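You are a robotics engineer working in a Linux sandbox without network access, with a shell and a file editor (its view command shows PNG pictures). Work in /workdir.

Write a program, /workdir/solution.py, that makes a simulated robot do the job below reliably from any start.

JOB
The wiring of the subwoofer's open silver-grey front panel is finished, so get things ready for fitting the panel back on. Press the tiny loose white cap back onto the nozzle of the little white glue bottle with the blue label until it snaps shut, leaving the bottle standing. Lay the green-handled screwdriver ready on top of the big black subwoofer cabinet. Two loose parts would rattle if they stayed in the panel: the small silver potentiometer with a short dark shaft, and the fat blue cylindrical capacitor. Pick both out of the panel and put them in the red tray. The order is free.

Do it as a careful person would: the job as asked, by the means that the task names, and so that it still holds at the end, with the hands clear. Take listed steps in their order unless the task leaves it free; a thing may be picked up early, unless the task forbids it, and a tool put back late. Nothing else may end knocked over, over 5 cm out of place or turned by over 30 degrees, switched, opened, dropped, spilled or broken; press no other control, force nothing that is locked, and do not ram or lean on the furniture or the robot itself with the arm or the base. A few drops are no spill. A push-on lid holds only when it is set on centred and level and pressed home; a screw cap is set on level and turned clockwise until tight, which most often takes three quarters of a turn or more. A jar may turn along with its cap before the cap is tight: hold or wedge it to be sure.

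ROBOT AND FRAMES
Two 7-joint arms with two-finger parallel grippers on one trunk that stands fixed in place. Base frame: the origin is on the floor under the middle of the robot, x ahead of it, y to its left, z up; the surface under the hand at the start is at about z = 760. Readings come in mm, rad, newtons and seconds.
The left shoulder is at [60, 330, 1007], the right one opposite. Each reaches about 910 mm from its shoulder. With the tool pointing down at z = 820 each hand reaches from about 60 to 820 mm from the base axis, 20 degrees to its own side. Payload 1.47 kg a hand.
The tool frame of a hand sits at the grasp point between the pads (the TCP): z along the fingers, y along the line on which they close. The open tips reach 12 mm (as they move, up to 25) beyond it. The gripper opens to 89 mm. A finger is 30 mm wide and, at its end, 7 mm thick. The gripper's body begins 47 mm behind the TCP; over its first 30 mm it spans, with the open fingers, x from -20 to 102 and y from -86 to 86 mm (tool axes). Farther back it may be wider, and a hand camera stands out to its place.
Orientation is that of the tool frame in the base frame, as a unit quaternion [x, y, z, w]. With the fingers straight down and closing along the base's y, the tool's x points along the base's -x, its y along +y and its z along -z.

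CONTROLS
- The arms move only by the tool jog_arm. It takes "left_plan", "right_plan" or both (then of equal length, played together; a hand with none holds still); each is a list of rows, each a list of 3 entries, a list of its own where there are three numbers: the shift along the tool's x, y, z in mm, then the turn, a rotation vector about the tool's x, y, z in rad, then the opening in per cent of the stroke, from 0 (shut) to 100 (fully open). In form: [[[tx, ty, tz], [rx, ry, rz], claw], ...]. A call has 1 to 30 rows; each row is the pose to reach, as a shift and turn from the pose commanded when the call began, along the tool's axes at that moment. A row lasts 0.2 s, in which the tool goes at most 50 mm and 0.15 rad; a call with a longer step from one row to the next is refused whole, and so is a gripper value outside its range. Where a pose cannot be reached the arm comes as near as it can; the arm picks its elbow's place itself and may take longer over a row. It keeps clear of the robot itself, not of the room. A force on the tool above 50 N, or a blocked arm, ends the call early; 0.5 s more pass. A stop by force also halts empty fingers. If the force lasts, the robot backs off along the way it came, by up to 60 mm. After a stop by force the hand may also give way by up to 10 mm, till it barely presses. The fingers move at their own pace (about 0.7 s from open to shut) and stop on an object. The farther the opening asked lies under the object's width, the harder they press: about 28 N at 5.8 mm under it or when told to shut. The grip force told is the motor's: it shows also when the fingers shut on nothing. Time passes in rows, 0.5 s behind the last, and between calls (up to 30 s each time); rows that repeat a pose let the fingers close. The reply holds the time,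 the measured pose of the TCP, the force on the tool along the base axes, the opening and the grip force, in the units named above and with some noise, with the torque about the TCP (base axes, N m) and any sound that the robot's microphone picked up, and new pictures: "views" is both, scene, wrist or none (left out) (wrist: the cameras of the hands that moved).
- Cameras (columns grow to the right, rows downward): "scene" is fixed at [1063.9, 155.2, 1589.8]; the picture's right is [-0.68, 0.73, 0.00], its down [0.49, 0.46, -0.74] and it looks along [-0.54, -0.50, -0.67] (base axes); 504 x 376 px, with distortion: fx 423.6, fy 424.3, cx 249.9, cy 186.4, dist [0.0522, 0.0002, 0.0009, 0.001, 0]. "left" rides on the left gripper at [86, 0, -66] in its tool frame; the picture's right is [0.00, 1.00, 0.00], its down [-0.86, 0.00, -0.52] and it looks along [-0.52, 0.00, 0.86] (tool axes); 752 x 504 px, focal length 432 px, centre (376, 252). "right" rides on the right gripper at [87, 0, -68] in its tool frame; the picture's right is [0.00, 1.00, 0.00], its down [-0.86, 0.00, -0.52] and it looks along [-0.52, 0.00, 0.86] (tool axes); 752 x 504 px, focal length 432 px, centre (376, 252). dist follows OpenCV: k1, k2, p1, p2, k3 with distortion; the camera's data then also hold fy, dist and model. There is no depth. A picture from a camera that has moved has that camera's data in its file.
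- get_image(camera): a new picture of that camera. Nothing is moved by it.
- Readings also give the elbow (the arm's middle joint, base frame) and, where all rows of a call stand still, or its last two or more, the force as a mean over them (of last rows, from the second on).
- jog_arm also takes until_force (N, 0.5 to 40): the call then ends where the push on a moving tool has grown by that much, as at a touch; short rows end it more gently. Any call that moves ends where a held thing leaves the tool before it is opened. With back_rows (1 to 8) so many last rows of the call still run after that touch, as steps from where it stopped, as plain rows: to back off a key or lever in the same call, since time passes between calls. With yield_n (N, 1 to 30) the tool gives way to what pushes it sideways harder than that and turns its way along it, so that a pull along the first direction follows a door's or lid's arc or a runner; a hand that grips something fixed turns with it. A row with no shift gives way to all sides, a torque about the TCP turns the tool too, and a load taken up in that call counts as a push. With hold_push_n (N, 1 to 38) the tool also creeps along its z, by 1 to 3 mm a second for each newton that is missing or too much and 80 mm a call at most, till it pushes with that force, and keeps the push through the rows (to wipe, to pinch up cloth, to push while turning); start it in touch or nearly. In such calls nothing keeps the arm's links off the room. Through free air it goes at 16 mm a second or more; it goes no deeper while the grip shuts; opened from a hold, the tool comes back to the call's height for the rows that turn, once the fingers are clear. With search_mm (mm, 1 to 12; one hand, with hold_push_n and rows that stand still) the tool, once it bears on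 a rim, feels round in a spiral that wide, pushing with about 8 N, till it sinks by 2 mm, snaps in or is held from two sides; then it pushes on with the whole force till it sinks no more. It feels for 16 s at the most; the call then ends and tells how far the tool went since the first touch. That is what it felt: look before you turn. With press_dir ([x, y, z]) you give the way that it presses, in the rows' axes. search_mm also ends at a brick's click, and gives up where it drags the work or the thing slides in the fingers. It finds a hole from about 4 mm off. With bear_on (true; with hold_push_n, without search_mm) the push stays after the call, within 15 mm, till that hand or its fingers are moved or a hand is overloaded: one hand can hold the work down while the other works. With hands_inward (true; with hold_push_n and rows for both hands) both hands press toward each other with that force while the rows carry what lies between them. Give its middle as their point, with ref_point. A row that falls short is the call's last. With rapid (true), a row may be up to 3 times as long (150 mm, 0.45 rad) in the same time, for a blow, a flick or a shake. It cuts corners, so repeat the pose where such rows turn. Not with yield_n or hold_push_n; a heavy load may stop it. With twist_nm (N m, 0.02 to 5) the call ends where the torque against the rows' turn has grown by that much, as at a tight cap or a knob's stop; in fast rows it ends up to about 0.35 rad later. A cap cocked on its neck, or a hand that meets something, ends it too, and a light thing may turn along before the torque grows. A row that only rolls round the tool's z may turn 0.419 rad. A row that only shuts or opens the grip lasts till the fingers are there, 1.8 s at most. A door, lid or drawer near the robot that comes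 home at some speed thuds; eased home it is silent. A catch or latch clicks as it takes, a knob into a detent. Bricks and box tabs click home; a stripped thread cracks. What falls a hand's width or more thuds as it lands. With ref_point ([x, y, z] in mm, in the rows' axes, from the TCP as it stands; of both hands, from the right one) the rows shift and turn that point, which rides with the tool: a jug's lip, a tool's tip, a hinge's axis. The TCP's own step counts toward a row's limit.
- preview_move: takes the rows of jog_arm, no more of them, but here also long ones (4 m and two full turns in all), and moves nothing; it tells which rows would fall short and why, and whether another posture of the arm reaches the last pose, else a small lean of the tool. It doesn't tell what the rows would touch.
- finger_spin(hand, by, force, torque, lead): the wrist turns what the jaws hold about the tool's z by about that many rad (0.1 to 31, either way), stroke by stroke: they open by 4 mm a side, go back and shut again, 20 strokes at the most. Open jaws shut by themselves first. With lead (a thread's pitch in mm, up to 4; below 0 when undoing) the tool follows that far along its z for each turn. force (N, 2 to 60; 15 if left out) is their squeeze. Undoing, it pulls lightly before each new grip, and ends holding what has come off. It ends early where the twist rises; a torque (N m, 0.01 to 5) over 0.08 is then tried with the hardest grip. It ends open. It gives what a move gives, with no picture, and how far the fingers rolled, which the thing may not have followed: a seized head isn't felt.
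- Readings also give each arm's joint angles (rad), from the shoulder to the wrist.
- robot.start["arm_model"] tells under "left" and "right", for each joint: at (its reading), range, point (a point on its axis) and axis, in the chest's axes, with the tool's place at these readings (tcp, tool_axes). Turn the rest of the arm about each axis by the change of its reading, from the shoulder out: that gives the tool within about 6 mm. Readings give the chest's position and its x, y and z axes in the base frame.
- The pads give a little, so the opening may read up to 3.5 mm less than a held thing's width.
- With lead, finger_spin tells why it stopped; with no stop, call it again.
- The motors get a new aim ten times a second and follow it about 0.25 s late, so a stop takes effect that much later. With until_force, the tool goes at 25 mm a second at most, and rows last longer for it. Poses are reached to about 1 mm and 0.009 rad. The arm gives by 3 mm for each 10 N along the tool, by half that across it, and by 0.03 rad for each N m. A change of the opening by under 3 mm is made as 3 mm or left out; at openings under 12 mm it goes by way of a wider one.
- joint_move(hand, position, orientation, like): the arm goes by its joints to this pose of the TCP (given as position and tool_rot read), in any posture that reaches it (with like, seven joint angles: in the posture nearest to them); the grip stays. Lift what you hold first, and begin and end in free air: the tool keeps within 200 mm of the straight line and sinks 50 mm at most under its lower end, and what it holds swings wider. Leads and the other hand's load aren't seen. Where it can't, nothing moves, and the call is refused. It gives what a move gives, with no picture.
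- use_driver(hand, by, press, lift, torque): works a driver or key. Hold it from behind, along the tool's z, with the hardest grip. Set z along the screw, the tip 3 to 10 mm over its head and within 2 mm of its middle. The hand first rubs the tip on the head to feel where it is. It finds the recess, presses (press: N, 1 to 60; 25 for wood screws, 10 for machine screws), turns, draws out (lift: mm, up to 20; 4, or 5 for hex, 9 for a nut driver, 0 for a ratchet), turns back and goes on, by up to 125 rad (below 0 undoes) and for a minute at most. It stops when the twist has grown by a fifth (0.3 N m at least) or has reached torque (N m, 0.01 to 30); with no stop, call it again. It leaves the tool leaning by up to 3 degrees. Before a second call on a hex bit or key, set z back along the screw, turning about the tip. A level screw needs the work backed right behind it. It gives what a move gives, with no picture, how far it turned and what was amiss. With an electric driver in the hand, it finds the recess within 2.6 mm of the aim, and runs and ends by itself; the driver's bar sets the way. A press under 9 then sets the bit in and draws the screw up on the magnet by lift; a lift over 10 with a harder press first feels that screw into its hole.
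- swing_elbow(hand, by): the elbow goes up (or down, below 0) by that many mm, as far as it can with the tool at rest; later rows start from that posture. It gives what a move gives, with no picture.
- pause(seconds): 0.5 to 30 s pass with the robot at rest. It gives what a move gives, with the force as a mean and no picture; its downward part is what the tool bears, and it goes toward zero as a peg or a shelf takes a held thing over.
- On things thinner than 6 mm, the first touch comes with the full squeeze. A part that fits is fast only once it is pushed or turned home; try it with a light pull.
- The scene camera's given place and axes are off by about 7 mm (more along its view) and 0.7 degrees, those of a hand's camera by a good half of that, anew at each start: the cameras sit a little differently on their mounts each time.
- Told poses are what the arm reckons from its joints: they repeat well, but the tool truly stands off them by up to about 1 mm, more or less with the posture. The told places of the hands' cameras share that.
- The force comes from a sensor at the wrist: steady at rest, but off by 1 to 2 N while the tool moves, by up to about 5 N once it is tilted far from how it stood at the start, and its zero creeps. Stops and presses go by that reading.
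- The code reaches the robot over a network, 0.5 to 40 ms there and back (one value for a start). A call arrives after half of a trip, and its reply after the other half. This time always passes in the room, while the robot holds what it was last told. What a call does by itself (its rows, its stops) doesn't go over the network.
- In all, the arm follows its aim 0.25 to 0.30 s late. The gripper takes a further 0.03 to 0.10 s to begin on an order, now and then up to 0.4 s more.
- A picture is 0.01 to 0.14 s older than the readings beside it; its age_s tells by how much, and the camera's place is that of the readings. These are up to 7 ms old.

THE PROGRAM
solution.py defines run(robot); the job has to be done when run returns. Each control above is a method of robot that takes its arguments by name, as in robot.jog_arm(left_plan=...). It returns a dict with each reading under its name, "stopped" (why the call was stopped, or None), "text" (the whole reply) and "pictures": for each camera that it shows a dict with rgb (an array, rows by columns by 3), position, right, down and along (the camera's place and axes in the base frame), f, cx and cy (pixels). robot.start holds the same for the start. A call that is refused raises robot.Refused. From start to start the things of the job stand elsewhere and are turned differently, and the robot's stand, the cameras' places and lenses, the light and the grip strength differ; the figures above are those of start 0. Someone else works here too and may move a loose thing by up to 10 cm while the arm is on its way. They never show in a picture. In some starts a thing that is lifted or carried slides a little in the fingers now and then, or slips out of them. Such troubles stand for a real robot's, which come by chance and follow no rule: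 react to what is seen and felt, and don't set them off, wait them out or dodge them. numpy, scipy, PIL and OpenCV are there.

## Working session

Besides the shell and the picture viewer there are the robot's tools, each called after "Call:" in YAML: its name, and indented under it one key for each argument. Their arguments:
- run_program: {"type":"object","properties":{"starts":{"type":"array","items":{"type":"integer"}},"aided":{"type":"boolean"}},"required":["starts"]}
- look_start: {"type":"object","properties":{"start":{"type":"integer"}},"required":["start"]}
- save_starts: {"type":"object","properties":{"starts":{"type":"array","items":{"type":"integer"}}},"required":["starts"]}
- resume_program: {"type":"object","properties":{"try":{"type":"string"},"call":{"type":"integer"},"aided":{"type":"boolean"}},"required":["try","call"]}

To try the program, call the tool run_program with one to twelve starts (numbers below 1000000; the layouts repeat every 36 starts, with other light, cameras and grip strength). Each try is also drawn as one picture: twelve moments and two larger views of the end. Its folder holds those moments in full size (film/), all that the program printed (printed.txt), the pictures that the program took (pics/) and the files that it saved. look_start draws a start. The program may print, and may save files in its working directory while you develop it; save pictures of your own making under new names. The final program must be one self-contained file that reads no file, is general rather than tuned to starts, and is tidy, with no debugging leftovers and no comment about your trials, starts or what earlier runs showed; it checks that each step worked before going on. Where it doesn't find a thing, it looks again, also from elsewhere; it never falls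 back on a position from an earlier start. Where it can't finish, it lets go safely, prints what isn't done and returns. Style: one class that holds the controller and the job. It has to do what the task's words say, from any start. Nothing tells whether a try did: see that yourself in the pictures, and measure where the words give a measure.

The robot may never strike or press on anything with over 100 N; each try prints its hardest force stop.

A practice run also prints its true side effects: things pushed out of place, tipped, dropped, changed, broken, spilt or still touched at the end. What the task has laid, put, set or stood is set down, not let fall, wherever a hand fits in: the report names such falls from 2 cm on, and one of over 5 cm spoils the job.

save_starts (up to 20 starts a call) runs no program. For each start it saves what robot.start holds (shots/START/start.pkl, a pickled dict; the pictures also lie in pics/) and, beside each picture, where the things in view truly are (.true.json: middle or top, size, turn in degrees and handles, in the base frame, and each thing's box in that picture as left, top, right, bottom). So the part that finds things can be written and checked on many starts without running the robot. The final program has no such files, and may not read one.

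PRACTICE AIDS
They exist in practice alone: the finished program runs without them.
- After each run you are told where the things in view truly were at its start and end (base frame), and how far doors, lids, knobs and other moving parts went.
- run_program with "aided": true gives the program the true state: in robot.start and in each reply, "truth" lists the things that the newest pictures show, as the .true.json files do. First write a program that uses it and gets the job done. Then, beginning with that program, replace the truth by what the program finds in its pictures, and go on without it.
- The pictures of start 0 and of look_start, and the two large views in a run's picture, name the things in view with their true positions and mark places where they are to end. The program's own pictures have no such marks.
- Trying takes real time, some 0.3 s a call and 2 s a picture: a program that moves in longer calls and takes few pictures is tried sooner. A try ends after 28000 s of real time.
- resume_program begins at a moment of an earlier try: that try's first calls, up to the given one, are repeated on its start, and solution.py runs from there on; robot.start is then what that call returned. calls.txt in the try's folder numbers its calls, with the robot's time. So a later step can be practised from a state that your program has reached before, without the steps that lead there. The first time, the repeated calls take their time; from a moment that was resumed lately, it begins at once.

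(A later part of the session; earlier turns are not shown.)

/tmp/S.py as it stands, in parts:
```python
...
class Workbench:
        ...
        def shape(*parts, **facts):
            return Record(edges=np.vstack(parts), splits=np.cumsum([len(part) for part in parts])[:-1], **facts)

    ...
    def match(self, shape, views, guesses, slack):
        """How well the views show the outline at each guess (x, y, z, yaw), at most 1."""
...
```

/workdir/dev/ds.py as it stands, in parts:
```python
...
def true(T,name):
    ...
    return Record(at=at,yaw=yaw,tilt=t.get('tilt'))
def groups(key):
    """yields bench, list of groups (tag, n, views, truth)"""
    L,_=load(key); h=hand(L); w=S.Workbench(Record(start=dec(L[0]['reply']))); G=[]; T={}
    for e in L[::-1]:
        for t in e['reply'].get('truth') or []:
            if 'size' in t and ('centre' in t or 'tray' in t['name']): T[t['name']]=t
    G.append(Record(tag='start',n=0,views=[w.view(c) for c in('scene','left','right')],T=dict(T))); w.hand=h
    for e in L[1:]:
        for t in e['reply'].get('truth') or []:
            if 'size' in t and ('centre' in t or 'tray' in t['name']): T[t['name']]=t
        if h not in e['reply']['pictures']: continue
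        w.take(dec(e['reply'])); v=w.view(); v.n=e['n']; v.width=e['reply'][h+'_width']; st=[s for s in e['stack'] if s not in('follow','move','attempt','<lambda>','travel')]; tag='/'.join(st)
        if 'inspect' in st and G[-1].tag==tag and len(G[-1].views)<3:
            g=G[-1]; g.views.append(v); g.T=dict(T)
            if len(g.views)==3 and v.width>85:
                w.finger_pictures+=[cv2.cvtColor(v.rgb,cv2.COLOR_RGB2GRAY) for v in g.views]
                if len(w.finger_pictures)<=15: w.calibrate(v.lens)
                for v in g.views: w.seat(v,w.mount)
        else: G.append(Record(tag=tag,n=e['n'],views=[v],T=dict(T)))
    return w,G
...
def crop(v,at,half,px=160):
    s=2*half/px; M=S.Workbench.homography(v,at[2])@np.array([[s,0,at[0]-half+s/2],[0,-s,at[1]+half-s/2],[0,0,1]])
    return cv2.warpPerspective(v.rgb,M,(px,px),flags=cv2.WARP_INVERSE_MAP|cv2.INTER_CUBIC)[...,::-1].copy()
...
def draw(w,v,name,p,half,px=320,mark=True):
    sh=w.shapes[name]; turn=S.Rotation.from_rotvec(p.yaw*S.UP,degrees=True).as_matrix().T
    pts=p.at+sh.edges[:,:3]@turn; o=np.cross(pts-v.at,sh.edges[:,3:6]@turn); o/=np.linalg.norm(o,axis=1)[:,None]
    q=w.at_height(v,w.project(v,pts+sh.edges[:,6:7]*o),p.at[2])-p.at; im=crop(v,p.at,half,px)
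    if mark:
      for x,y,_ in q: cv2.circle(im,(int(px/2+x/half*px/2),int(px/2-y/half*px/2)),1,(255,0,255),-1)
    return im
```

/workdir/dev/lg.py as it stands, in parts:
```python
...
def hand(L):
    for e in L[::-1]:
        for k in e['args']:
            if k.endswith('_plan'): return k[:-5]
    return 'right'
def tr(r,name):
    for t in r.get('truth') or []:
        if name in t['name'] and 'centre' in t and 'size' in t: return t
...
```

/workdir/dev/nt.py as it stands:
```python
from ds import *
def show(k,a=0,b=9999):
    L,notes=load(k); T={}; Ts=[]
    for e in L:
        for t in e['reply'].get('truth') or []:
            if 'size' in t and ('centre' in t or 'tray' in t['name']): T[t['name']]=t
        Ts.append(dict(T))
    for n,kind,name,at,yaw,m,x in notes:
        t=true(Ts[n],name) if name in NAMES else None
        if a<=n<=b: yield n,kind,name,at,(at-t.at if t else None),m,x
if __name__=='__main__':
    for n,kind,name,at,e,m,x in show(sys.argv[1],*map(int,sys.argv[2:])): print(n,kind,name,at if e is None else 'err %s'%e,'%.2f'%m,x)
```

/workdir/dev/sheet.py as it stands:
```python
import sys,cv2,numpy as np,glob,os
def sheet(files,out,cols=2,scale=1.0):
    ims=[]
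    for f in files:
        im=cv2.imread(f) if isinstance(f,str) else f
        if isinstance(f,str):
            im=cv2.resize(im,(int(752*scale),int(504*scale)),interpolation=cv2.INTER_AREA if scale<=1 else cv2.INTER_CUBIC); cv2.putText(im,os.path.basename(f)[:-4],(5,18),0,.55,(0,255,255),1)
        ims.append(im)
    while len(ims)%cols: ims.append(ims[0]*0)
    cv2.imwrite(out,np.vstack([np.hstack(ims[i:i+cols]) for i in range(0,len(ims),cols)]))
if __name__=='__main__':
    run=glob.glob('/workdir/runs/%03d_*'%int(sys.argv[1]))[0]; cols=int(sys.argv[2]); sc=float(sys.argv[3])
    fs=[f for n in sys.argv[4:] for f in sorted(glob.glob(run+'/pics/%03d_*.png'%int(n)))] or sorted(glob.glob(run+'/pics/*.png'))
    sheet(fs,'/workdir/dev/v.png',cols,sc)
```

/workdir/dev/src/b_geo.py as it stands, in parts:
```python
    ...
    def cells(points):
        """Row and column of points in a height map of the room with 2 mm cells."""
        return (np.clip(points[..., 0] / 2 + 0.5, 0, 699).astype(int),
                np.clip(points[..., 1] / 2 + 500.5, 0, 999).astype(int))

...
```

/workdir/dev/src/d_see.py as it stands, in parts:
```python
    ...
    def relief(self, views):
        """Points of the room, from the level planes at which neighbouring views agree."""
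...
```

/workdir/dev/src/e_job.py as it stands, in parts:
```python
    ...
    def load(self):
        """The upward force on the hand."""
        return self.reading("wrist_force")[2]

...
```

Call:
run_program:
  starts: [15,16,18,19]
  aided: true

```text
start 15: the program ran to its end; ended at 1196 s after 474 calls; force stops 0; side effects: none; picture: runs/009_start15/film.png
truly, at the start (base frame, mm): instant glue bottle middle [832.0, 57.0, 811.0], turned -173.0 degrees; green screwdriver middle [774.0, 4.0, 774.0], turned -45.0 degrees; subwoofer cabinet middle [848.0, 387.0, 880.0], turned -32.0 degrees; loose potentiometer middle [659.0, 198.0, 783.0], turned -45.0 degrees; red scrap tray top [424.0, 382.0, 763.0], turned -45.0 degrees; blue capacitor middle [708.0, 133.0, 784.0], turned 45.0 degrees
truly, at the end (base frame, mm): instant glue bottle middle [832.0, 57.0, 811.0], turned -173.0 degrees; green screwdriver middle [866.0, 426.0, 1004.0], turned 28.0 degrees; subwoofer cabinet middle [848.0, 387.0, 880.0], turned -32.0 degrees; loose potentiometer middle [408.0, 402.0, 776.0], turned -139.0 degrees; red scrap tray top [425.0, 382.0, 763.0], turned -45.0 degrees; blue capacitor middle [441.0, 365.0, 775.0], turned 43.0 degrees; red solder spool middle [509.0, 328.0, 800.0], turned 155.0 degrees; red scrap tray middle [425.0, 382.0, 772.0], turned -45.0 degrees; satellite speaker middle [592.0, 526.0, 836.0], turned 152.0 degrees; speaker mains cord middle [584.0, 331.0, 716.0]; ribbon cable wire middle [725.0, 274.0, 831.0]; ribbon cable wire middle [728.0, 275.0, 831.0]; ribbon cable wire middle [731.0, 274.0, 832.0]; ribbon cable wire middle [733.0, 273.0, 833.0]; black key fob middle [382.0, 580.0, 764.0], turned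 -80.0 degrees; silver front panel middle [691.0, 173.0, 785.0], turned -60.0 degrees
truly, parts that move: speaker switch turns from -11 (shut) to 11 (open) degrees: -11 at the start, -11 to -11 on the way, -11 at the end; red iron switch turns from -11 (shut) to 11 (open) degrees: -11 at the start, -11 to -11 on the way, -11 at the end; top right small parts cabinet drawer slides from 0 (shut) to 125 (open) mm: 0 at the start, 0 to 0 on the way, 0 at the end; second right small parts cabinet drawer slides from 0 (shut) to 125 (open) mm: 0 at the start, 0 to 0 on the way, 0 at the end
capacitor in the tray: the hand did not get through
capacitor in the tray: the hand did not get through
capacitor in the tray: the tray was not found
capacitor in the tray: the tray was not found
Not done: capacitor in the tray

start 16: the program ran to its end; ended at 1220 s after 507 calls; force stops 0; side effects: none; picture: runs/009_start16/film.png
truly, at the start (base frame, mm): instant glue bottle middle [775.0, 68.0, 811.0], turned -100.0 degrees; green screwdriver middle [739.0, 39.0, 774.0], turned -45.0 degrees; subwoofer cabinet middle [812.0, 422.0, 880.0], turned -33.0 degrees; loose potentiometer middle [624.0, 233.0, 783.0], turned -45.0 degrees; red scrap tray top [389.0, 417.0, 763.0], turned -45.0 degrees; blue capacitor middle [672.0, 168.0, 784.0], turned 45.0 degrees
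truly, at the end (base frame, mm): instant glue bottle middle [775.0, 68.0, 811.0], turned -100.0 degrees; green screwdriver middle [840.0, 453.0, 1004.0], turned 46.0 degrees; subwoofer cabinet middle [812.0, 422.0, 880.0], turned -33.0 degrees; loose potentiometer middle [372.0, 435.0, 776.0], turned -133.0 degrees; red scrap tray top [389.0, 417.0, 763.0], turned -45.0 degrees; blue capacitor middle [405.0, 397.0, 774.0], turned 45.0 degrees; glue cap middle [775.0, 68.0, 858.0], turned -96.0 degrees; spare player module middle [839.0, 156.0, 769.0], turned -10.0 degrees; cross-head screwdriver middle [902.0, 3.0, 776.0], turned -103.0 degrees; pink rubber band middle [900.0, 97.0, 761.0], turned -97.0 degrees; black test probe middle [738.0, -20.0, 766.0], turned 129.0 degrees; red test lead middle [844.0, -27.0, 755.0]; lilac wire middle [693.0, 222.0, 792.0]; pink pencil middle [903.0, -27.0, 764.0], turned -139.0 degrees; black test lead middle [843.0, -36.0, 753.0]; red test probe middle [724.0, -27.0, 766.0], turned 135.0 degrees
truly, parts that move: speaker switch turns from -11 (shut) to 11 (open) degrees: -11 at the start, -11 to -11 on the way, -11 at the end; red iron switch turns from -11 (shut) to 11 (open) degrees: -11 at the start, -11 to -11 on the way, -11 at the end; second right small parts cabinet drawer slides from 0 (shut) to 125 (open) mm: 0 at the start, 0 to 0 on the way, 0 at the end; third right small parts cabinet drawer slides from 0 (shut) to 125 (open) mm: 0 at the start, 0 to 0 on the way, 0 at the end; wire stripper handle turns from -62 (shut) to 4 (open) degrees: 0 at the start, 0 to 0 on the way, 0 at the end; multimeter dial turns from -50 (shut) to 50 (open) degrees: -0 at the start, -0 to -0 on the way, -0 at the end
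capacitor in the tray: the tray was not found
capacitor in the tray: the tray was not found
capacitor in the tray: the tray was not found
capacitor in the tray: the tray was not found
Not done: capacitor in the tray

start 18: the program ran to its end; ended at 1820 s after 757 calls; force stops 0; side effects: none; picture: runs/009_start18/film.png
truly, at the start (base frame, mm): instant glue bottle middle [788.0, 77.0, 811.0], turned -105.0 degrees; green screwdriver middle [739.0, 39.0, 774.0], turned -45.0 degrees; subwoofer cabinet middle [812.0, 422.0, 880.0], turned -32.0 degrees; loose potentiometer middle [624.0, 234.0, 783.0], turned -45.0 degrees; red scrap tray top [389.0, 417.0, 763.0], turned -45.0 degrees; blue capacitor middle [672.0, 168.0, 784.0], turned 45.0 degrees; red solder spool middle [474.0, 364.0, 800.0], turned 155.0 degrees
truly, at the end (base frame, mm): instant glue bottle middle [788.0, 77.0, 811.0], turned -105.0 degrees; green screwdriver middle [739.0, 39.0, 774.0], turned -45.0 degrees; subwoofer cabinet middle [811.0, 418.0, 880.0], turned -31.0 degrees; loose potentiometer middle [367.0, 432.0, 776.0], turned -132.0 degrees; red scrap tray top [389.0, 417.0, 763.0], turned -45.0 degrees; blue capacitor middle [404.0, 402.0, 775.0], turned 44.0 degrees; red scrap tray middle [389.0, 417.0, 772.0], turned -45.0 degrees; red solder spool middle [474.0, 364.0, 800.0], turned 155.0 degrees; black key fob middle [347.0, 616.0, 764.0], turned -80.0 degrees; satellite speaker middle [557.0, 561.0, 836.0], turned 152.0 degrees; black motorbike key middle [191.0, 658.0, 763.0], turned -45.0 degrees; speaker mains cord middle [545.0, 363.0, 716.0]; white speaker wire middle [613.0, 550.0, 776.0]; bunch of keys middle [255.0, 766.0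, 766.0], turned -45.0 degrees; black phone middle [353.0, 776.0, 764.0], turned 35.0 degrees; satellite speaker middle [508.0, 771.0, 836.0], turned 162.0 degrees
truly, parts that move: wire stripper handle turns from -62 (shut) to 4 (open) degrees: 0 at the start, 0 to 0 on the way, 0 at the end; multimeter dial turns from -50 (shut) to 50 (open) degrees: -0 at the start, -0 to -0 on the way, -0 at the end; speaker switch turns from -11 (shut) to 11 (open) degrees: -11 at the start, -11 to -11 on the way, -11 at the end; red iron switch turns from -11 (shut) to 11 (open) degrees: -11 at the start, -11 to -11 on the way, -11 at the end; third right small parts cabinet drawer slides from 0 (shut) to 125 (open) mm: 0 at the start, 0 to 0 on the way, 0 at the end; bottom right small parts cabinet drawer slides from 0 (shut) to 125 (open) mm: 0 at the start, 0 to 0 on the way, 0 at the end; second right small parts cabinet drawer slides from 0 (shut) to 125 (open) mm: 0 at the start, 0 to 0 on the way, 0 at the end
screwdriver on the cabinet: the screwdriver was not found
screwdriver on the cabinet: the hand did not get through
screwdriver on the cabinet: the hand did not get through
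screwdriver on the cabinet: the hand did not get through
capacitor in the tray: the tray was not found
capacitor in the tray: the tray was not found
capacitor in the tray: the tray was not found
capacitor in the tray: the tray was not found
Not done: screwdriver on the cabinet
Not done: capacitor in the tray

start 19: the program ran to its end; ended at 1055 s after 439 calls; force stops 0; side effects: none; picture: runs/009_start19/film.png
truly, at the start (base frame, mm): instant glue bottle middle [556.0, -511.0, 811.0], turned 169.0 degrees; green screwdriver middle [500.0, -545.0, 774.0], turned -90.0 degrees; subwoofer cabinet middle [823.0, -326.0, 880.0], turned -78.0 degrees; loose potentiometer middle [556.0, -326.0, 783.0], turned -90.0 degrees; red scrap tray top [520.0, -30.0, 763.0], turned -90.0 degrees; blue capacitor middle [544.0, -407.0, 784.0], turned 0.0 degrees; red solder spool middle [542.0, -128.0, 800.0], turned 110.0 degrees; red scrap tray middle [520.0, -30.0, 772.0], turned -90.0 degrees
truly, at the end (base frame, mm): instant glue bottle middle [555.0, -511.0, 811.0], turned 168.0 degrees; green screwdriver middle [864.0, -325.0, 1004.0], turned 11.0 degrees; subwoofer cabinet middle [823.0, -326.0, 880.0], turned -78.0 degrees; loose potentiometer middle [522.0, -54.0, 776.0], turned 0.0 degrees; red scrap tray top [520.0, -30.0, 763.0], turned -90.0 degrees; blue capacitor middle [519.0, -7.0, 775.0], turned -177.0 degrees; satellite speaker middle [740.0, -48.0, 836.0], turned 107.0 degrees; satellite speaker middle [854.0, 135.0, 836.0], turned 116.0 degrees; satellite speaker middle [876.0, 27.0, 836.0], turned 110.0 degrees; black key fob middle [631.0, 140.0, 764.0], turned -125.0 degrees; black phone middle [749.0, 249.0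, 764.0], turned -10.0 degrees; white speaker wire middle [773.0, -95.0, 776.0]; white speaker wire middle [875.0, -55.0, 767.0]; satellite speaker middle [887.0, -131.0, 836.0], turned 100.0 degrees; bunch of keys middle [672.0, 311.0, 766.0], turned -90.0 degrees; red scrap tray middle [520.0, -30.0, 772.0], turned -90.0 degrees
truly, parts that move: speaker switch turns from -11 (shut) to 11 (open) degrees: -11 at the start, -11 to -11 on the way, -11 at the end; red iron switch turns from -11 (shut) to 11 (open) degrees: -11 at the start, -11 to -11 on the way, -11 at the end; wire stripper handle turns from -62 (shut) to 4 (open) degrees: 0 at the start, 0 to 0 on the way, 0 at the end; multimeter dial turns from -50 (shut) to 50 (open) degrees: -0 at the start, -0 to -0 on the way, -0 at the end
capacitor in the tray: the tray was not found
capacitor in the tray: the tray was not found
capacitor in the tray: the tray was not found
capacitor in the tray: the tray was not found
Not done: capacitor in the tray
```

```bash
cd /workdir/dev; grep . ../runs/009_start*/printed.txt; python3 ana.py 9; python3 nt.py 9:15
```

```text
../runs/009_start15/printed.txt:capacitor in the tray: the hand did not get through
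../runs/009_start15/printed.txt:capacitor in the tray: the hand did not get through
../runs/009_start15/printed.txt:capacitor in the tray: the tray was not found
../runs/009_start15/printed.txt:capacitor in the tray: the tray was not found
../runs/009_start15/printed.txt:Not done: capacitor in the tray
../runs/009_start16/printed.txt:capacitor in the tray: the tray was not found
../runs/009_start16/printed.txt:capacitor in the tray: the tray was not found
../runs/009_start16/printed.txt:capacitor in the tray: the tray was not found
../runs/009_start16/printed.txt:capacitor in the tray: the tray was not found
../runs/009_start16/printed.txt:Not done: capacitor in the tray
../runs/009_start18/printed.txt:screwdriver on the cabinet: the screwdriver was not found
../runs/009_start18/printed.txt:screwdriver on the cabinet: the hand did not get through
../runs/009_start18/printed.txt:screwdriver on the cabinet: the hand did not get through
../runs/009_start18/printed.txt:screwdriver on the cabinet: the hand did not get through
../runs/009_start18/printed.txt:capacitor in the tray: the tray was not found
../runs/009_start18/printed.txt:capacitor in the tray: the tray was not found
../runs/009_start18/printed.txt:capacitor in the tray: the tray was not found
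../runs/009_start18/printed.txt:capacitor in the tray: the tray was not found
../runs/009_start18/printed.txt:Not done: screwdriver on the cabinet
../runs/009_start18/printed.txt:Not done: capacitor in the tray
../runs/009_start19/printed.txt:capacitor in the tray: the tray was not found
../runs/009_start19/printed.txt:capacitor in the tray: the tray was not found
../runs/009_start19/printed.txt:capacitor in the tray: the tray was not found
../runs/009_start19/printed.txt:capacitor in the tray: the tray was not found
../runs/009_start19/printed.txt:Not done: capacitor in the tray
009_start15 l ++++ touch 1 F13@38 snap@38(13N); pot slid@94 [-2.1 -1.5  1.   0. ]
009_start16 l ++++ touch 1 F9@35 bp moved@22 [-3. -1.  4.]; bp moved@23 [ 2.  1. -2.]; snap@35(9N)
009_start18 l +-++ touch 1 F9@43 bp moved@30 [-3. -2.  4.]; bp moved@32 [ 2.  1. -4.]; snap@43(9N)
009_start19 r ++++ touch 1 F14@35 snap@35(14N)
0 find cabinet err [12.7  1.2 -1. ] 0.07 upright
0 find capacitor err [-11.9  -8.7  10.5] -0.26 lying
0 find screwdriver err [  7.4 191.5  12.1] -0.19 lying
0 find tray err [ 542.9 -583.    22. ] -0.13 upright
6 find cabinet err [-3.2 -2.2 -1. ] 0.15 upright
10 find cap [727.2  -8.7 766.7] -0.12 upright
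10 find screwdriver err [ 0.9 -3.9 -1. ] 0.16 lying
10 find capacitor err [-1.  -1.6  3.9] 0.16 lying
10 find potentiometer err [-0.7 -1.5  0.5] 0.18 upright
14 find bottle err [-1.5 -1.2  0. ] 0.10 open
18 find cap err [-0.6 -1.   0.3] 0.14 upright
18 plan plan_grasp [726.9  -6.  790.2 285.   30. ] 8.37 
20 still cap err [-0.1 -0.4  0.3] 0.11 True
24 plan delivery [829.1  56.3 885.2 -19.6  30. ] 0.38 
27 still bottle err [-1.1 -1.4  0. ] 0.19 True
49 find bottle err [-0.8 -1.7  0. ] 0.18 capped
53 find screwdriver err [ 0.2 -2.3 -1. ] 0.19 lying
53 plan plan_grasp [748.2  27.8 791.  315.3  30. ] 11.19 
55 still screwdriver err [-1.4 -0.3 -1. ] 0.17 True
59 plan delivery [ 834.9  403.4 1023.4   28.1   30. ] 0.89 
70 find screwdriver err [ 0.1 -1.5  1. ] 0.22 lying
74 find tray err [ 63.3 -35.7  22. ] -0.09 upright
78 find tray err [-0.2 -0.6 13. ] 0.18 upright
82 find tray err [ 1.4 -0.6 13. ] 0.17 upright
86 find potentiometer err [-0.8 -0.2 -3.5] 0.24 upright
86 plan plan_grasp [657.7 197.1 799.1  46.1  30. ] 21.24 
88 still potentiometer err [-1.  -0.4 -0.8] 0.05 True
92 plan delivery [440.4 366.3 793.7 314.9  30. ] 5.33 
95 still tray err [ 1.4 -0.6 13. ] -0.05 False
99 find tray err [ 1.3 -0.1 13. ] 0.23 upright
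99 find capacitor err [-230.7  185.8  -13.5] -0.35 lying
99 plan delivery [407.  401.4 793.7 313.2  30. ] 5.36 
109 find potentiometer err [0.2 0.3 2.7] 0.21 upright
109 find tray err [ 0.9 -0.4 13. ] 0.26 upright
113 find capacitor err [-1.  -1.1  2.8] 0.19 lying
113 plan plan_grasp [700.6 138.2 808.4 315.6  30. ] 8.93 
115 still capacitor err [-0.5 -1.3  1.7] 0.19 True
119 plan delivery [434.4 370.6 795.4 311.3  30. ] 3.18 
122 still tray err [ 0.9 -0.4 13. ] -0.05 False
126 find tray err [ 1.9 -0.  13. ] 0.20 upright
126 find potentiometer err [0.1 0.3 0.3] -0.01 upright
126 plan delivery [435.7 371.2 795.4 312.3  30. ] 22.55 
136 find capacitor err [0.1 0.1 2.2] 0.25 lying
136 find tray err [-34.8  32.2  13. ] -0.11 upright
140 find tray err [-2.8 17.4 13. ] -0.14 upright
144 find tray err [ 86.5 -21.3  13. ] -0.23 upright
148 find tray err [-1.8 17.  13. ] -0.16 upright
152 find tray err [-106.5  525.4   13. ] -0.25 upright
156 find tray err [-65.5 480.6  22. ] -0.34 upright
160 find tray err [-35.5  37.3  13. ] -0.05 upright
164 find tray err [ 77.8 -69.9  13. ] -0.02 upright
168 find tray err [-39.4  17.6  13. ] -0.18 upright
172 find tray err [ 39.1 -32.2  13. ] -0.13 upright
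176 find tray err [-1.7 17.  13. ] -0.13 upright
180 find tray err [150.9 -68.8  13. ] -0.12 upright
184 find tray err [-37.3  34.   13. ] -0.10 upright
188 find tray err [ 92.2 -81.3  13. ] -0.07 upright
192 find tray err [-66.  482.1  22. ] -0.29 upright
196 find tray err [-66.  480.2  22. ] -0.33 upright
200 find tray err [ 244.8 -234.2   22. ] -0.33 upright
204 find tray err [ 72.1 -28.4  22. ] -0.31 upright
208 find tray err [371.8 578.4  22. ] -0.39 upright
214 find capacitor err [-0.7  0.1  0.8] 0.25 lying
214 find tray err [-38.4  35.   13. ] -0.11 upright
218 find tray err [-3.1 17.6 13. ] -0.14 upright
222 find tray err [ 67.5 -56.3  13. ] -0.22 upright
226 find tray err [-1.5 16.6 13. ] -0.16 upright
230 find tray err [-106.4  526.1   13. ] -0.26 upright
234 find tray err [-110.1  528.5   22. ] -0.35 upright
238 find tray err [-34.9  35.   13. ] -0.05 upright
242 find tray err [ 90.2 -73.8  13. ] -0.08 upright
246 find tray err [-38.3  17.   13. ] -0.15 upright
250 find tray err [ 39.2 -31.5  13. ] -0.11 upright
254 find tray err [-1.8 17.1 13. ] -0.13 upright
258 find tray err [150.9 -69.3  13. ] -0.12 upright
262 find tray err [-35.4  34.6  13. ] -0.10 upright
266 find tray err [ 77.5 -69.7  13. ] -0.05 upright
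270 find tray err [-63.6 484.7  22. ] -0.29 upright
274 find tray err [-64.8 479.8  22. ] -0.33 upright
278 find tray err [ 245.8 -231.1   22. ] -0.34 upright
282 find tray err [ 449.5 -167.8   22. ] -0.30 upright
286 find tray err [369.6 583.5  22. ] -0.41 upright
292 find capacitor err [-0.7  0.1  1.5] 0.25 lying
292 find tray err [-21.8  20.7  13. ] -0.12 upright
296 find tray err [-3.6 17.6 13. ] -0.14 upright
300 find tray err [ 86.8 -18.3  13. ] -0.23 upright
304 find tray err [-26.   20.3  13. ] -0.17 upright
308 find tray err [-106.6  524.6   13. ] -0.25 upright
312 find tray err [-65.9 480.8  22. ] -0.34 upright
316 find tray err [-36.5  36.5  13. ] -0.06 upright
320 find tray err [ 89.6 -79.7  13. ] -0.07 upright
324 find tray err [-38.8  16.7  13. ] -0.15 upright
328 find tray err [ 60.8 -68.5  13. ] -0.21 upright
332 find tray err [-4.3 -0.2 13. ] 0.21 upright
336 find tray err [-22.8  21.4  13. ] -0.21 upright
340 find tray err [  -2.6 -236.1   13. ] -0.46 upright
344 find tray err [ 58.7 -26.8  13. ] -0.15 upright
348 find tray err [-108.1  527.8   22. ] -0.33 upright
352 find tray err [-83.7 489.3  22. ] -0.36 upright
356 find tray err [ 246.1 -233.5   22. ] -0.34 upright
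360 find tray err [ 452.3 -167.1   22. ] -0.26 upright
364 find tray err [-88.1 276.3  22. ] -0.41 upright
368 find tray err [-30.6  12.7  13. ] -0.12 upright
372 find tray err [ 58.9 -51.4  22. ] -0.15 upright
376 find tray err [-1.6  0.2 13. ] 0.17 upright
380 find tray err [-20.   21.2  13. ] -0.21 upright
385 find capacitor err [-0.2  0.1  1.4] 0.25 lying
385 find tray err [-37.5  35.8  13. ] -0.13 upright
389 find tray err [-3.2 18.  13. ] -0.14 upright
393 find tray err [ 87.4 -24.3  13. ] -0.22 upright
397 find tray err [-1.8 17.1 13. ] -0.16 upright
401 find tray err [-107.3  524.9   13. ] -0.26 upright
405 find tray err [-73.4 484.3  22. ] -0.34 upright
409 find tray err [-37.3  36.5  13. ] -0.06 upright
413 find tray err [ 78.1 -69.8  13. ] -0.04 upright
417 find tray err [-39.8  17.9  13. ] -0.17 upright
421 find tray err [ 39.4 -32.8  13. ] -0.12 upright
425 find tray err [-2.2 16.9 13. ] -0.13 upright
429 find tray err [151.8 -68.9  13. ] -0.12 upright
433 find tray err [-38.6  31.8  13. ] -0.11 upright
437 find tray err [ 92.2 -80.9  13. ] -0.05 upright
441 find tray err [-108.4  527.4   22. ] -0.33 upright
445 find tray err [-84.5 489.6  22. ] -0.36 upright
449 find tray err [ 250.5 -233.2   22. ] -0.34 upright
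453 find tray err [ 71.3 -29.5  22. ] -0.29 upright
457 find tray err [-87.5 275.1  22. ] -0.42 upright
461 find tray err [-31.8  12.6  13. ] -0.13 upright
465 find tray err [ 59.4 -53.5  22. ] -0.15 upright
469 find tray err [-2.5  0.8 13. ] 0.18 upright
473 find tray err [-24.1  22.   13. ] -0.21 upright
```

```bash
cd /workdir/dev; python3 nt.py 9:18 0 80 | grep screwd; cat > t.py <<'E'
from ds import *
from scipy.spatial.transform import Rotation as Rot
for k in('9:18','9:15'):
    L,_=load(k); h=hand(L); last=None; n=0
    for p,e in zip(L[2:],L[3:]):
        r=e['reply']; t=tr(r,'subwoofer cabinet'); moved=t and last is not None and np.linalg.norm(t['centre']-last)>1
        if t: last=np.array(t['centre'])
        goal=p['reply'][h+'_position']+Rot.from_quat(p['reply'][h+'_tool_rot']).apply(e['args'][h+'_plan'][-1][0]); d=np.linalg.norm(goal-r[h+'_position'])
        if moved or (d>8 and n<5): n+=1; print(k,e['n'],'CAB' if moved else '',goal,'%.0f'%d,np.array(p['reply'][h+'_joint angles']),np.array(r[h+'_joint angles']),np.array(r[h+'_elbow']))
w,G=groups('9:18')
g=[g for g in G if 'locate:screwdriver' in g.tag][0]; ims=[draw(w,v,'screwdriver',true(g.T,'screwdriver'),130,400,False) if 0 else crop(v,true(g.T,'screwdriver').at,130,400) for v in g.views[:1]]
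for k in('9:18','9:16'):
    if k!='9:18': w,G=groups(k)
    g=[g for g in G if g.tag.endswith('pick:cap')][0]; ims.append(g.views[0].rgb[104:,176:576,::-1].copy())
sheet(ims,'v.png',3)
E
python3 t.py; python3 nt.py 9:16 0 30 | grep cap; python3 nt.py 9:16 0 30 | grep plan
```

```text
0 find screwdriver err [-1.1  1.2  4.1] 0.03 lying
10 find screwdriver err [ 0.7 -3.5 -1. ] 0.13 lying
58 find screwdriver err [-2.3 -0.7  3. ] -0.04 lying
62 find screwdriver err [15.9 99.1  4.7] -0.08 lying
66 find screwdriver err [ 1.1 -3.8 -1. ] 0.16 lying
70 find screwdriver err [-1.5  0.5 -1. ] -0.04 lying
74 find screwdriver err [ 24.4 172.   -1. ] -0.30 lying
78 find screwdriver err [ 13.2 100.5  11.7] -0.06 lying
9:18 208  [741.2 827.7 921.2] 72 [-2.4 -0.5  1.9  1.6  0.6  0.9 -0.3] [-3.1 -1.4  1.6  1.1  1.7  1.1 -0.6] [ 350.   359.  1066.2]
9:18 210  [ 731.3  767.3 1036. ] 72 [-3.1 -1.4  1.6  1.1  1.7  1.1 -0.6] [-3.1 -1.4  1.6  1.1  1.7  1.1 -0.6] [ 350.2  358.1 1068. ]
9:18 211 CAB [ 674.4   79.7 1036. ] 1 [-3.1 -1.4  1.6  1.1  1.7  1.1 -0.6] [-1.7 -1.2  1.4  1.6  1.5  1.3 -0.7] [ 153.1   73.9 1127.1]
9:18 276  [754.4 817.1 921.2] 70 [-2.4 -1.1  1.2  1.5  1.4  1.4 -0.6] [-3.1 -1.4  1.6  1.1  1.7  1.1 -0.6] [ 350.   362.1 1065. ]
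9:18 278  [ 740.3  758.5 1036. ] 73 [-3.1 -1.4  1.6  1.1  1.7  1.1 -0.6] [-3.1 -1.4  1.6  1.1  1.7  1.1 -0.6] [ 349.9  359.  1067. ]
9:18 279 CAB [ 674.4   79.7 1036. ] 1 [-3.1 -1.4  1.6  1.1  1.7  1.1 -0.6] [-1.7 -1.2  1.3  1.6  1.5  1.3 -0.7] [ 154.   73. 1124.]
9:15 64  [ 834.9  403.4 1009.4] 14 [ 0.   0.8 -0.1  0.8 -0.1  1.   0.5] [ 0.   0.8 -0.1  0.9 -0.1  1.   0.5] [ 310.  329. 1169.]
9:15 102  [407.  401.4 779.7] 17 [-0.4 -0.2  0.1  2.7  1.   0.6 -2. ] [-0.4 -0.1  0.1  2.7  1.1  0.5 -2.2] [  94.  342. 1302.]
9:15 129  [435.7 371.2 781.4] 16 [-0.7 -0.1  0.5  2.7  1.1  0.6 -2. ] [-0.7 -0.   0.5  2.7  1.2  0.5 -2.1] [ 110.1  340.9 1300. ]
9:15 209  [707.8 884.2 994.8] 75 [-2.3 -0.7  1.5  1.7  0.9  1.  -0.5] [-3.1 -1.2  1.6  1.3  1.7  1.  -0.6] [ 341.   360.2 1102. ]
9:15 287  [706.  888.8 994.8] 79 [-2.4 -0.9  1.3  1.7  1.2  1.2 -0.6] [-3.1 -1.2  1.6  1.3  1.7  1.  -0.6] [ 341.   360.1 1101.9]
0 find capacitor err [ 12.2  -0.8 -13.5] -0.09 lying
10 find cap [693.1  25.3 766.7] -0.10 upright
10 find capacitor err [ 0.6 -2.4  3.9] 0.17 lying
18 find cap err [ 0.  -0.7  0.3] 0.14 upright
20 still cap err [-0.1 -0.4  0.3] 0.06 True
18 plan plan_grasp [691.3  26.3 790.2  30.   30. ] 8.92 
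24 plan delivery [772.6  68.2 884.7 -20.2  30. ] 0.38 
```

View /workdir/dev/v.png

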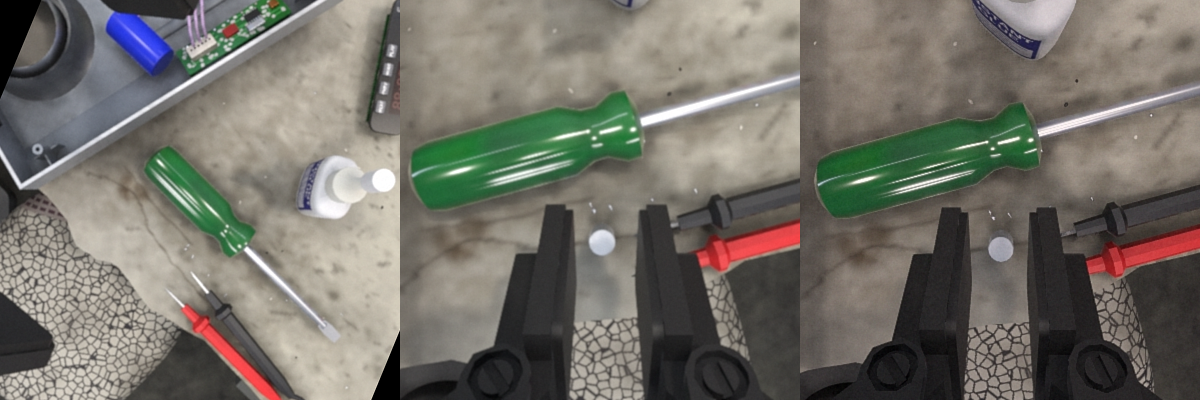

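```bash
cd /workdir/dev; python3 - <<'E'
s=open('ds.py').read()
s=s.replace("def groups(key):","def groups(key,upto=260):").replace("for e in L[1:]:","for e in L[1:upto]:")
s+='''
def sel(G,*subs,i=0): return [g for g in G if all(s in g.tag for s in subs)][i]
def parts(w,shape,views,p,k=.8):
    out=[]
    for e in np.split(shape.edges,shape.splits):
        out.append(w.match(Record(edges=e,splits=[]),views,np.r_[p.at,p.yaw][None],k*shape.slack)[0])
    return (np.array(out)*100).astype(int)
def hmap(w,c,at,half,lo,hi,px=300):
    H=np.zeros((700,1000),np.float32); np.maximum.at(H,w.cells(c),c[:,2]); i,j=w.cells(at); n=half//2
    h=H[i-n:i+n+1,j-n:j+n+1].T[::-1]; im=cv2.applyColorMap(np.uint8(np.clip((h-lo)*255/(hi-lo),0,255)),cv2.COLORMAP_TURBO); im[h==0]=0
    return cv2.resize(im,(px,px),interpolation=cv2.INTER_NEAREST)
'''
open('ds.py','w').write(s)
E
cat > t.py <<'E'
from ds import *
ims=[]
for k in('9:18','9:16','9:15'):
    w,G=groups(k,125)
    g=sel(G,'locate:screwdriver'); print(parts(w,w.shapes['screwdriver']['lying'],g.views,true(g.T,'screwdriver')))
    for n in('cap','potentiometer','capacitor'):
        try: g=sel(G,'locate:%s/'%n)
        except: g=sel(G,'locate:screwdriver'); n='screwdriver'
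        t=true(g.T,n); c=w.relief(g.views); ims+=[crop(g.views[0],t.at,50,280),hmap(w,c,t.at,50,755,800,280)]
sheet(ims,'v.png',6)
E
python3 t.py
```

```text
[72 75 73 82]
[74 76 74 83]
[75 77 73 78]
```

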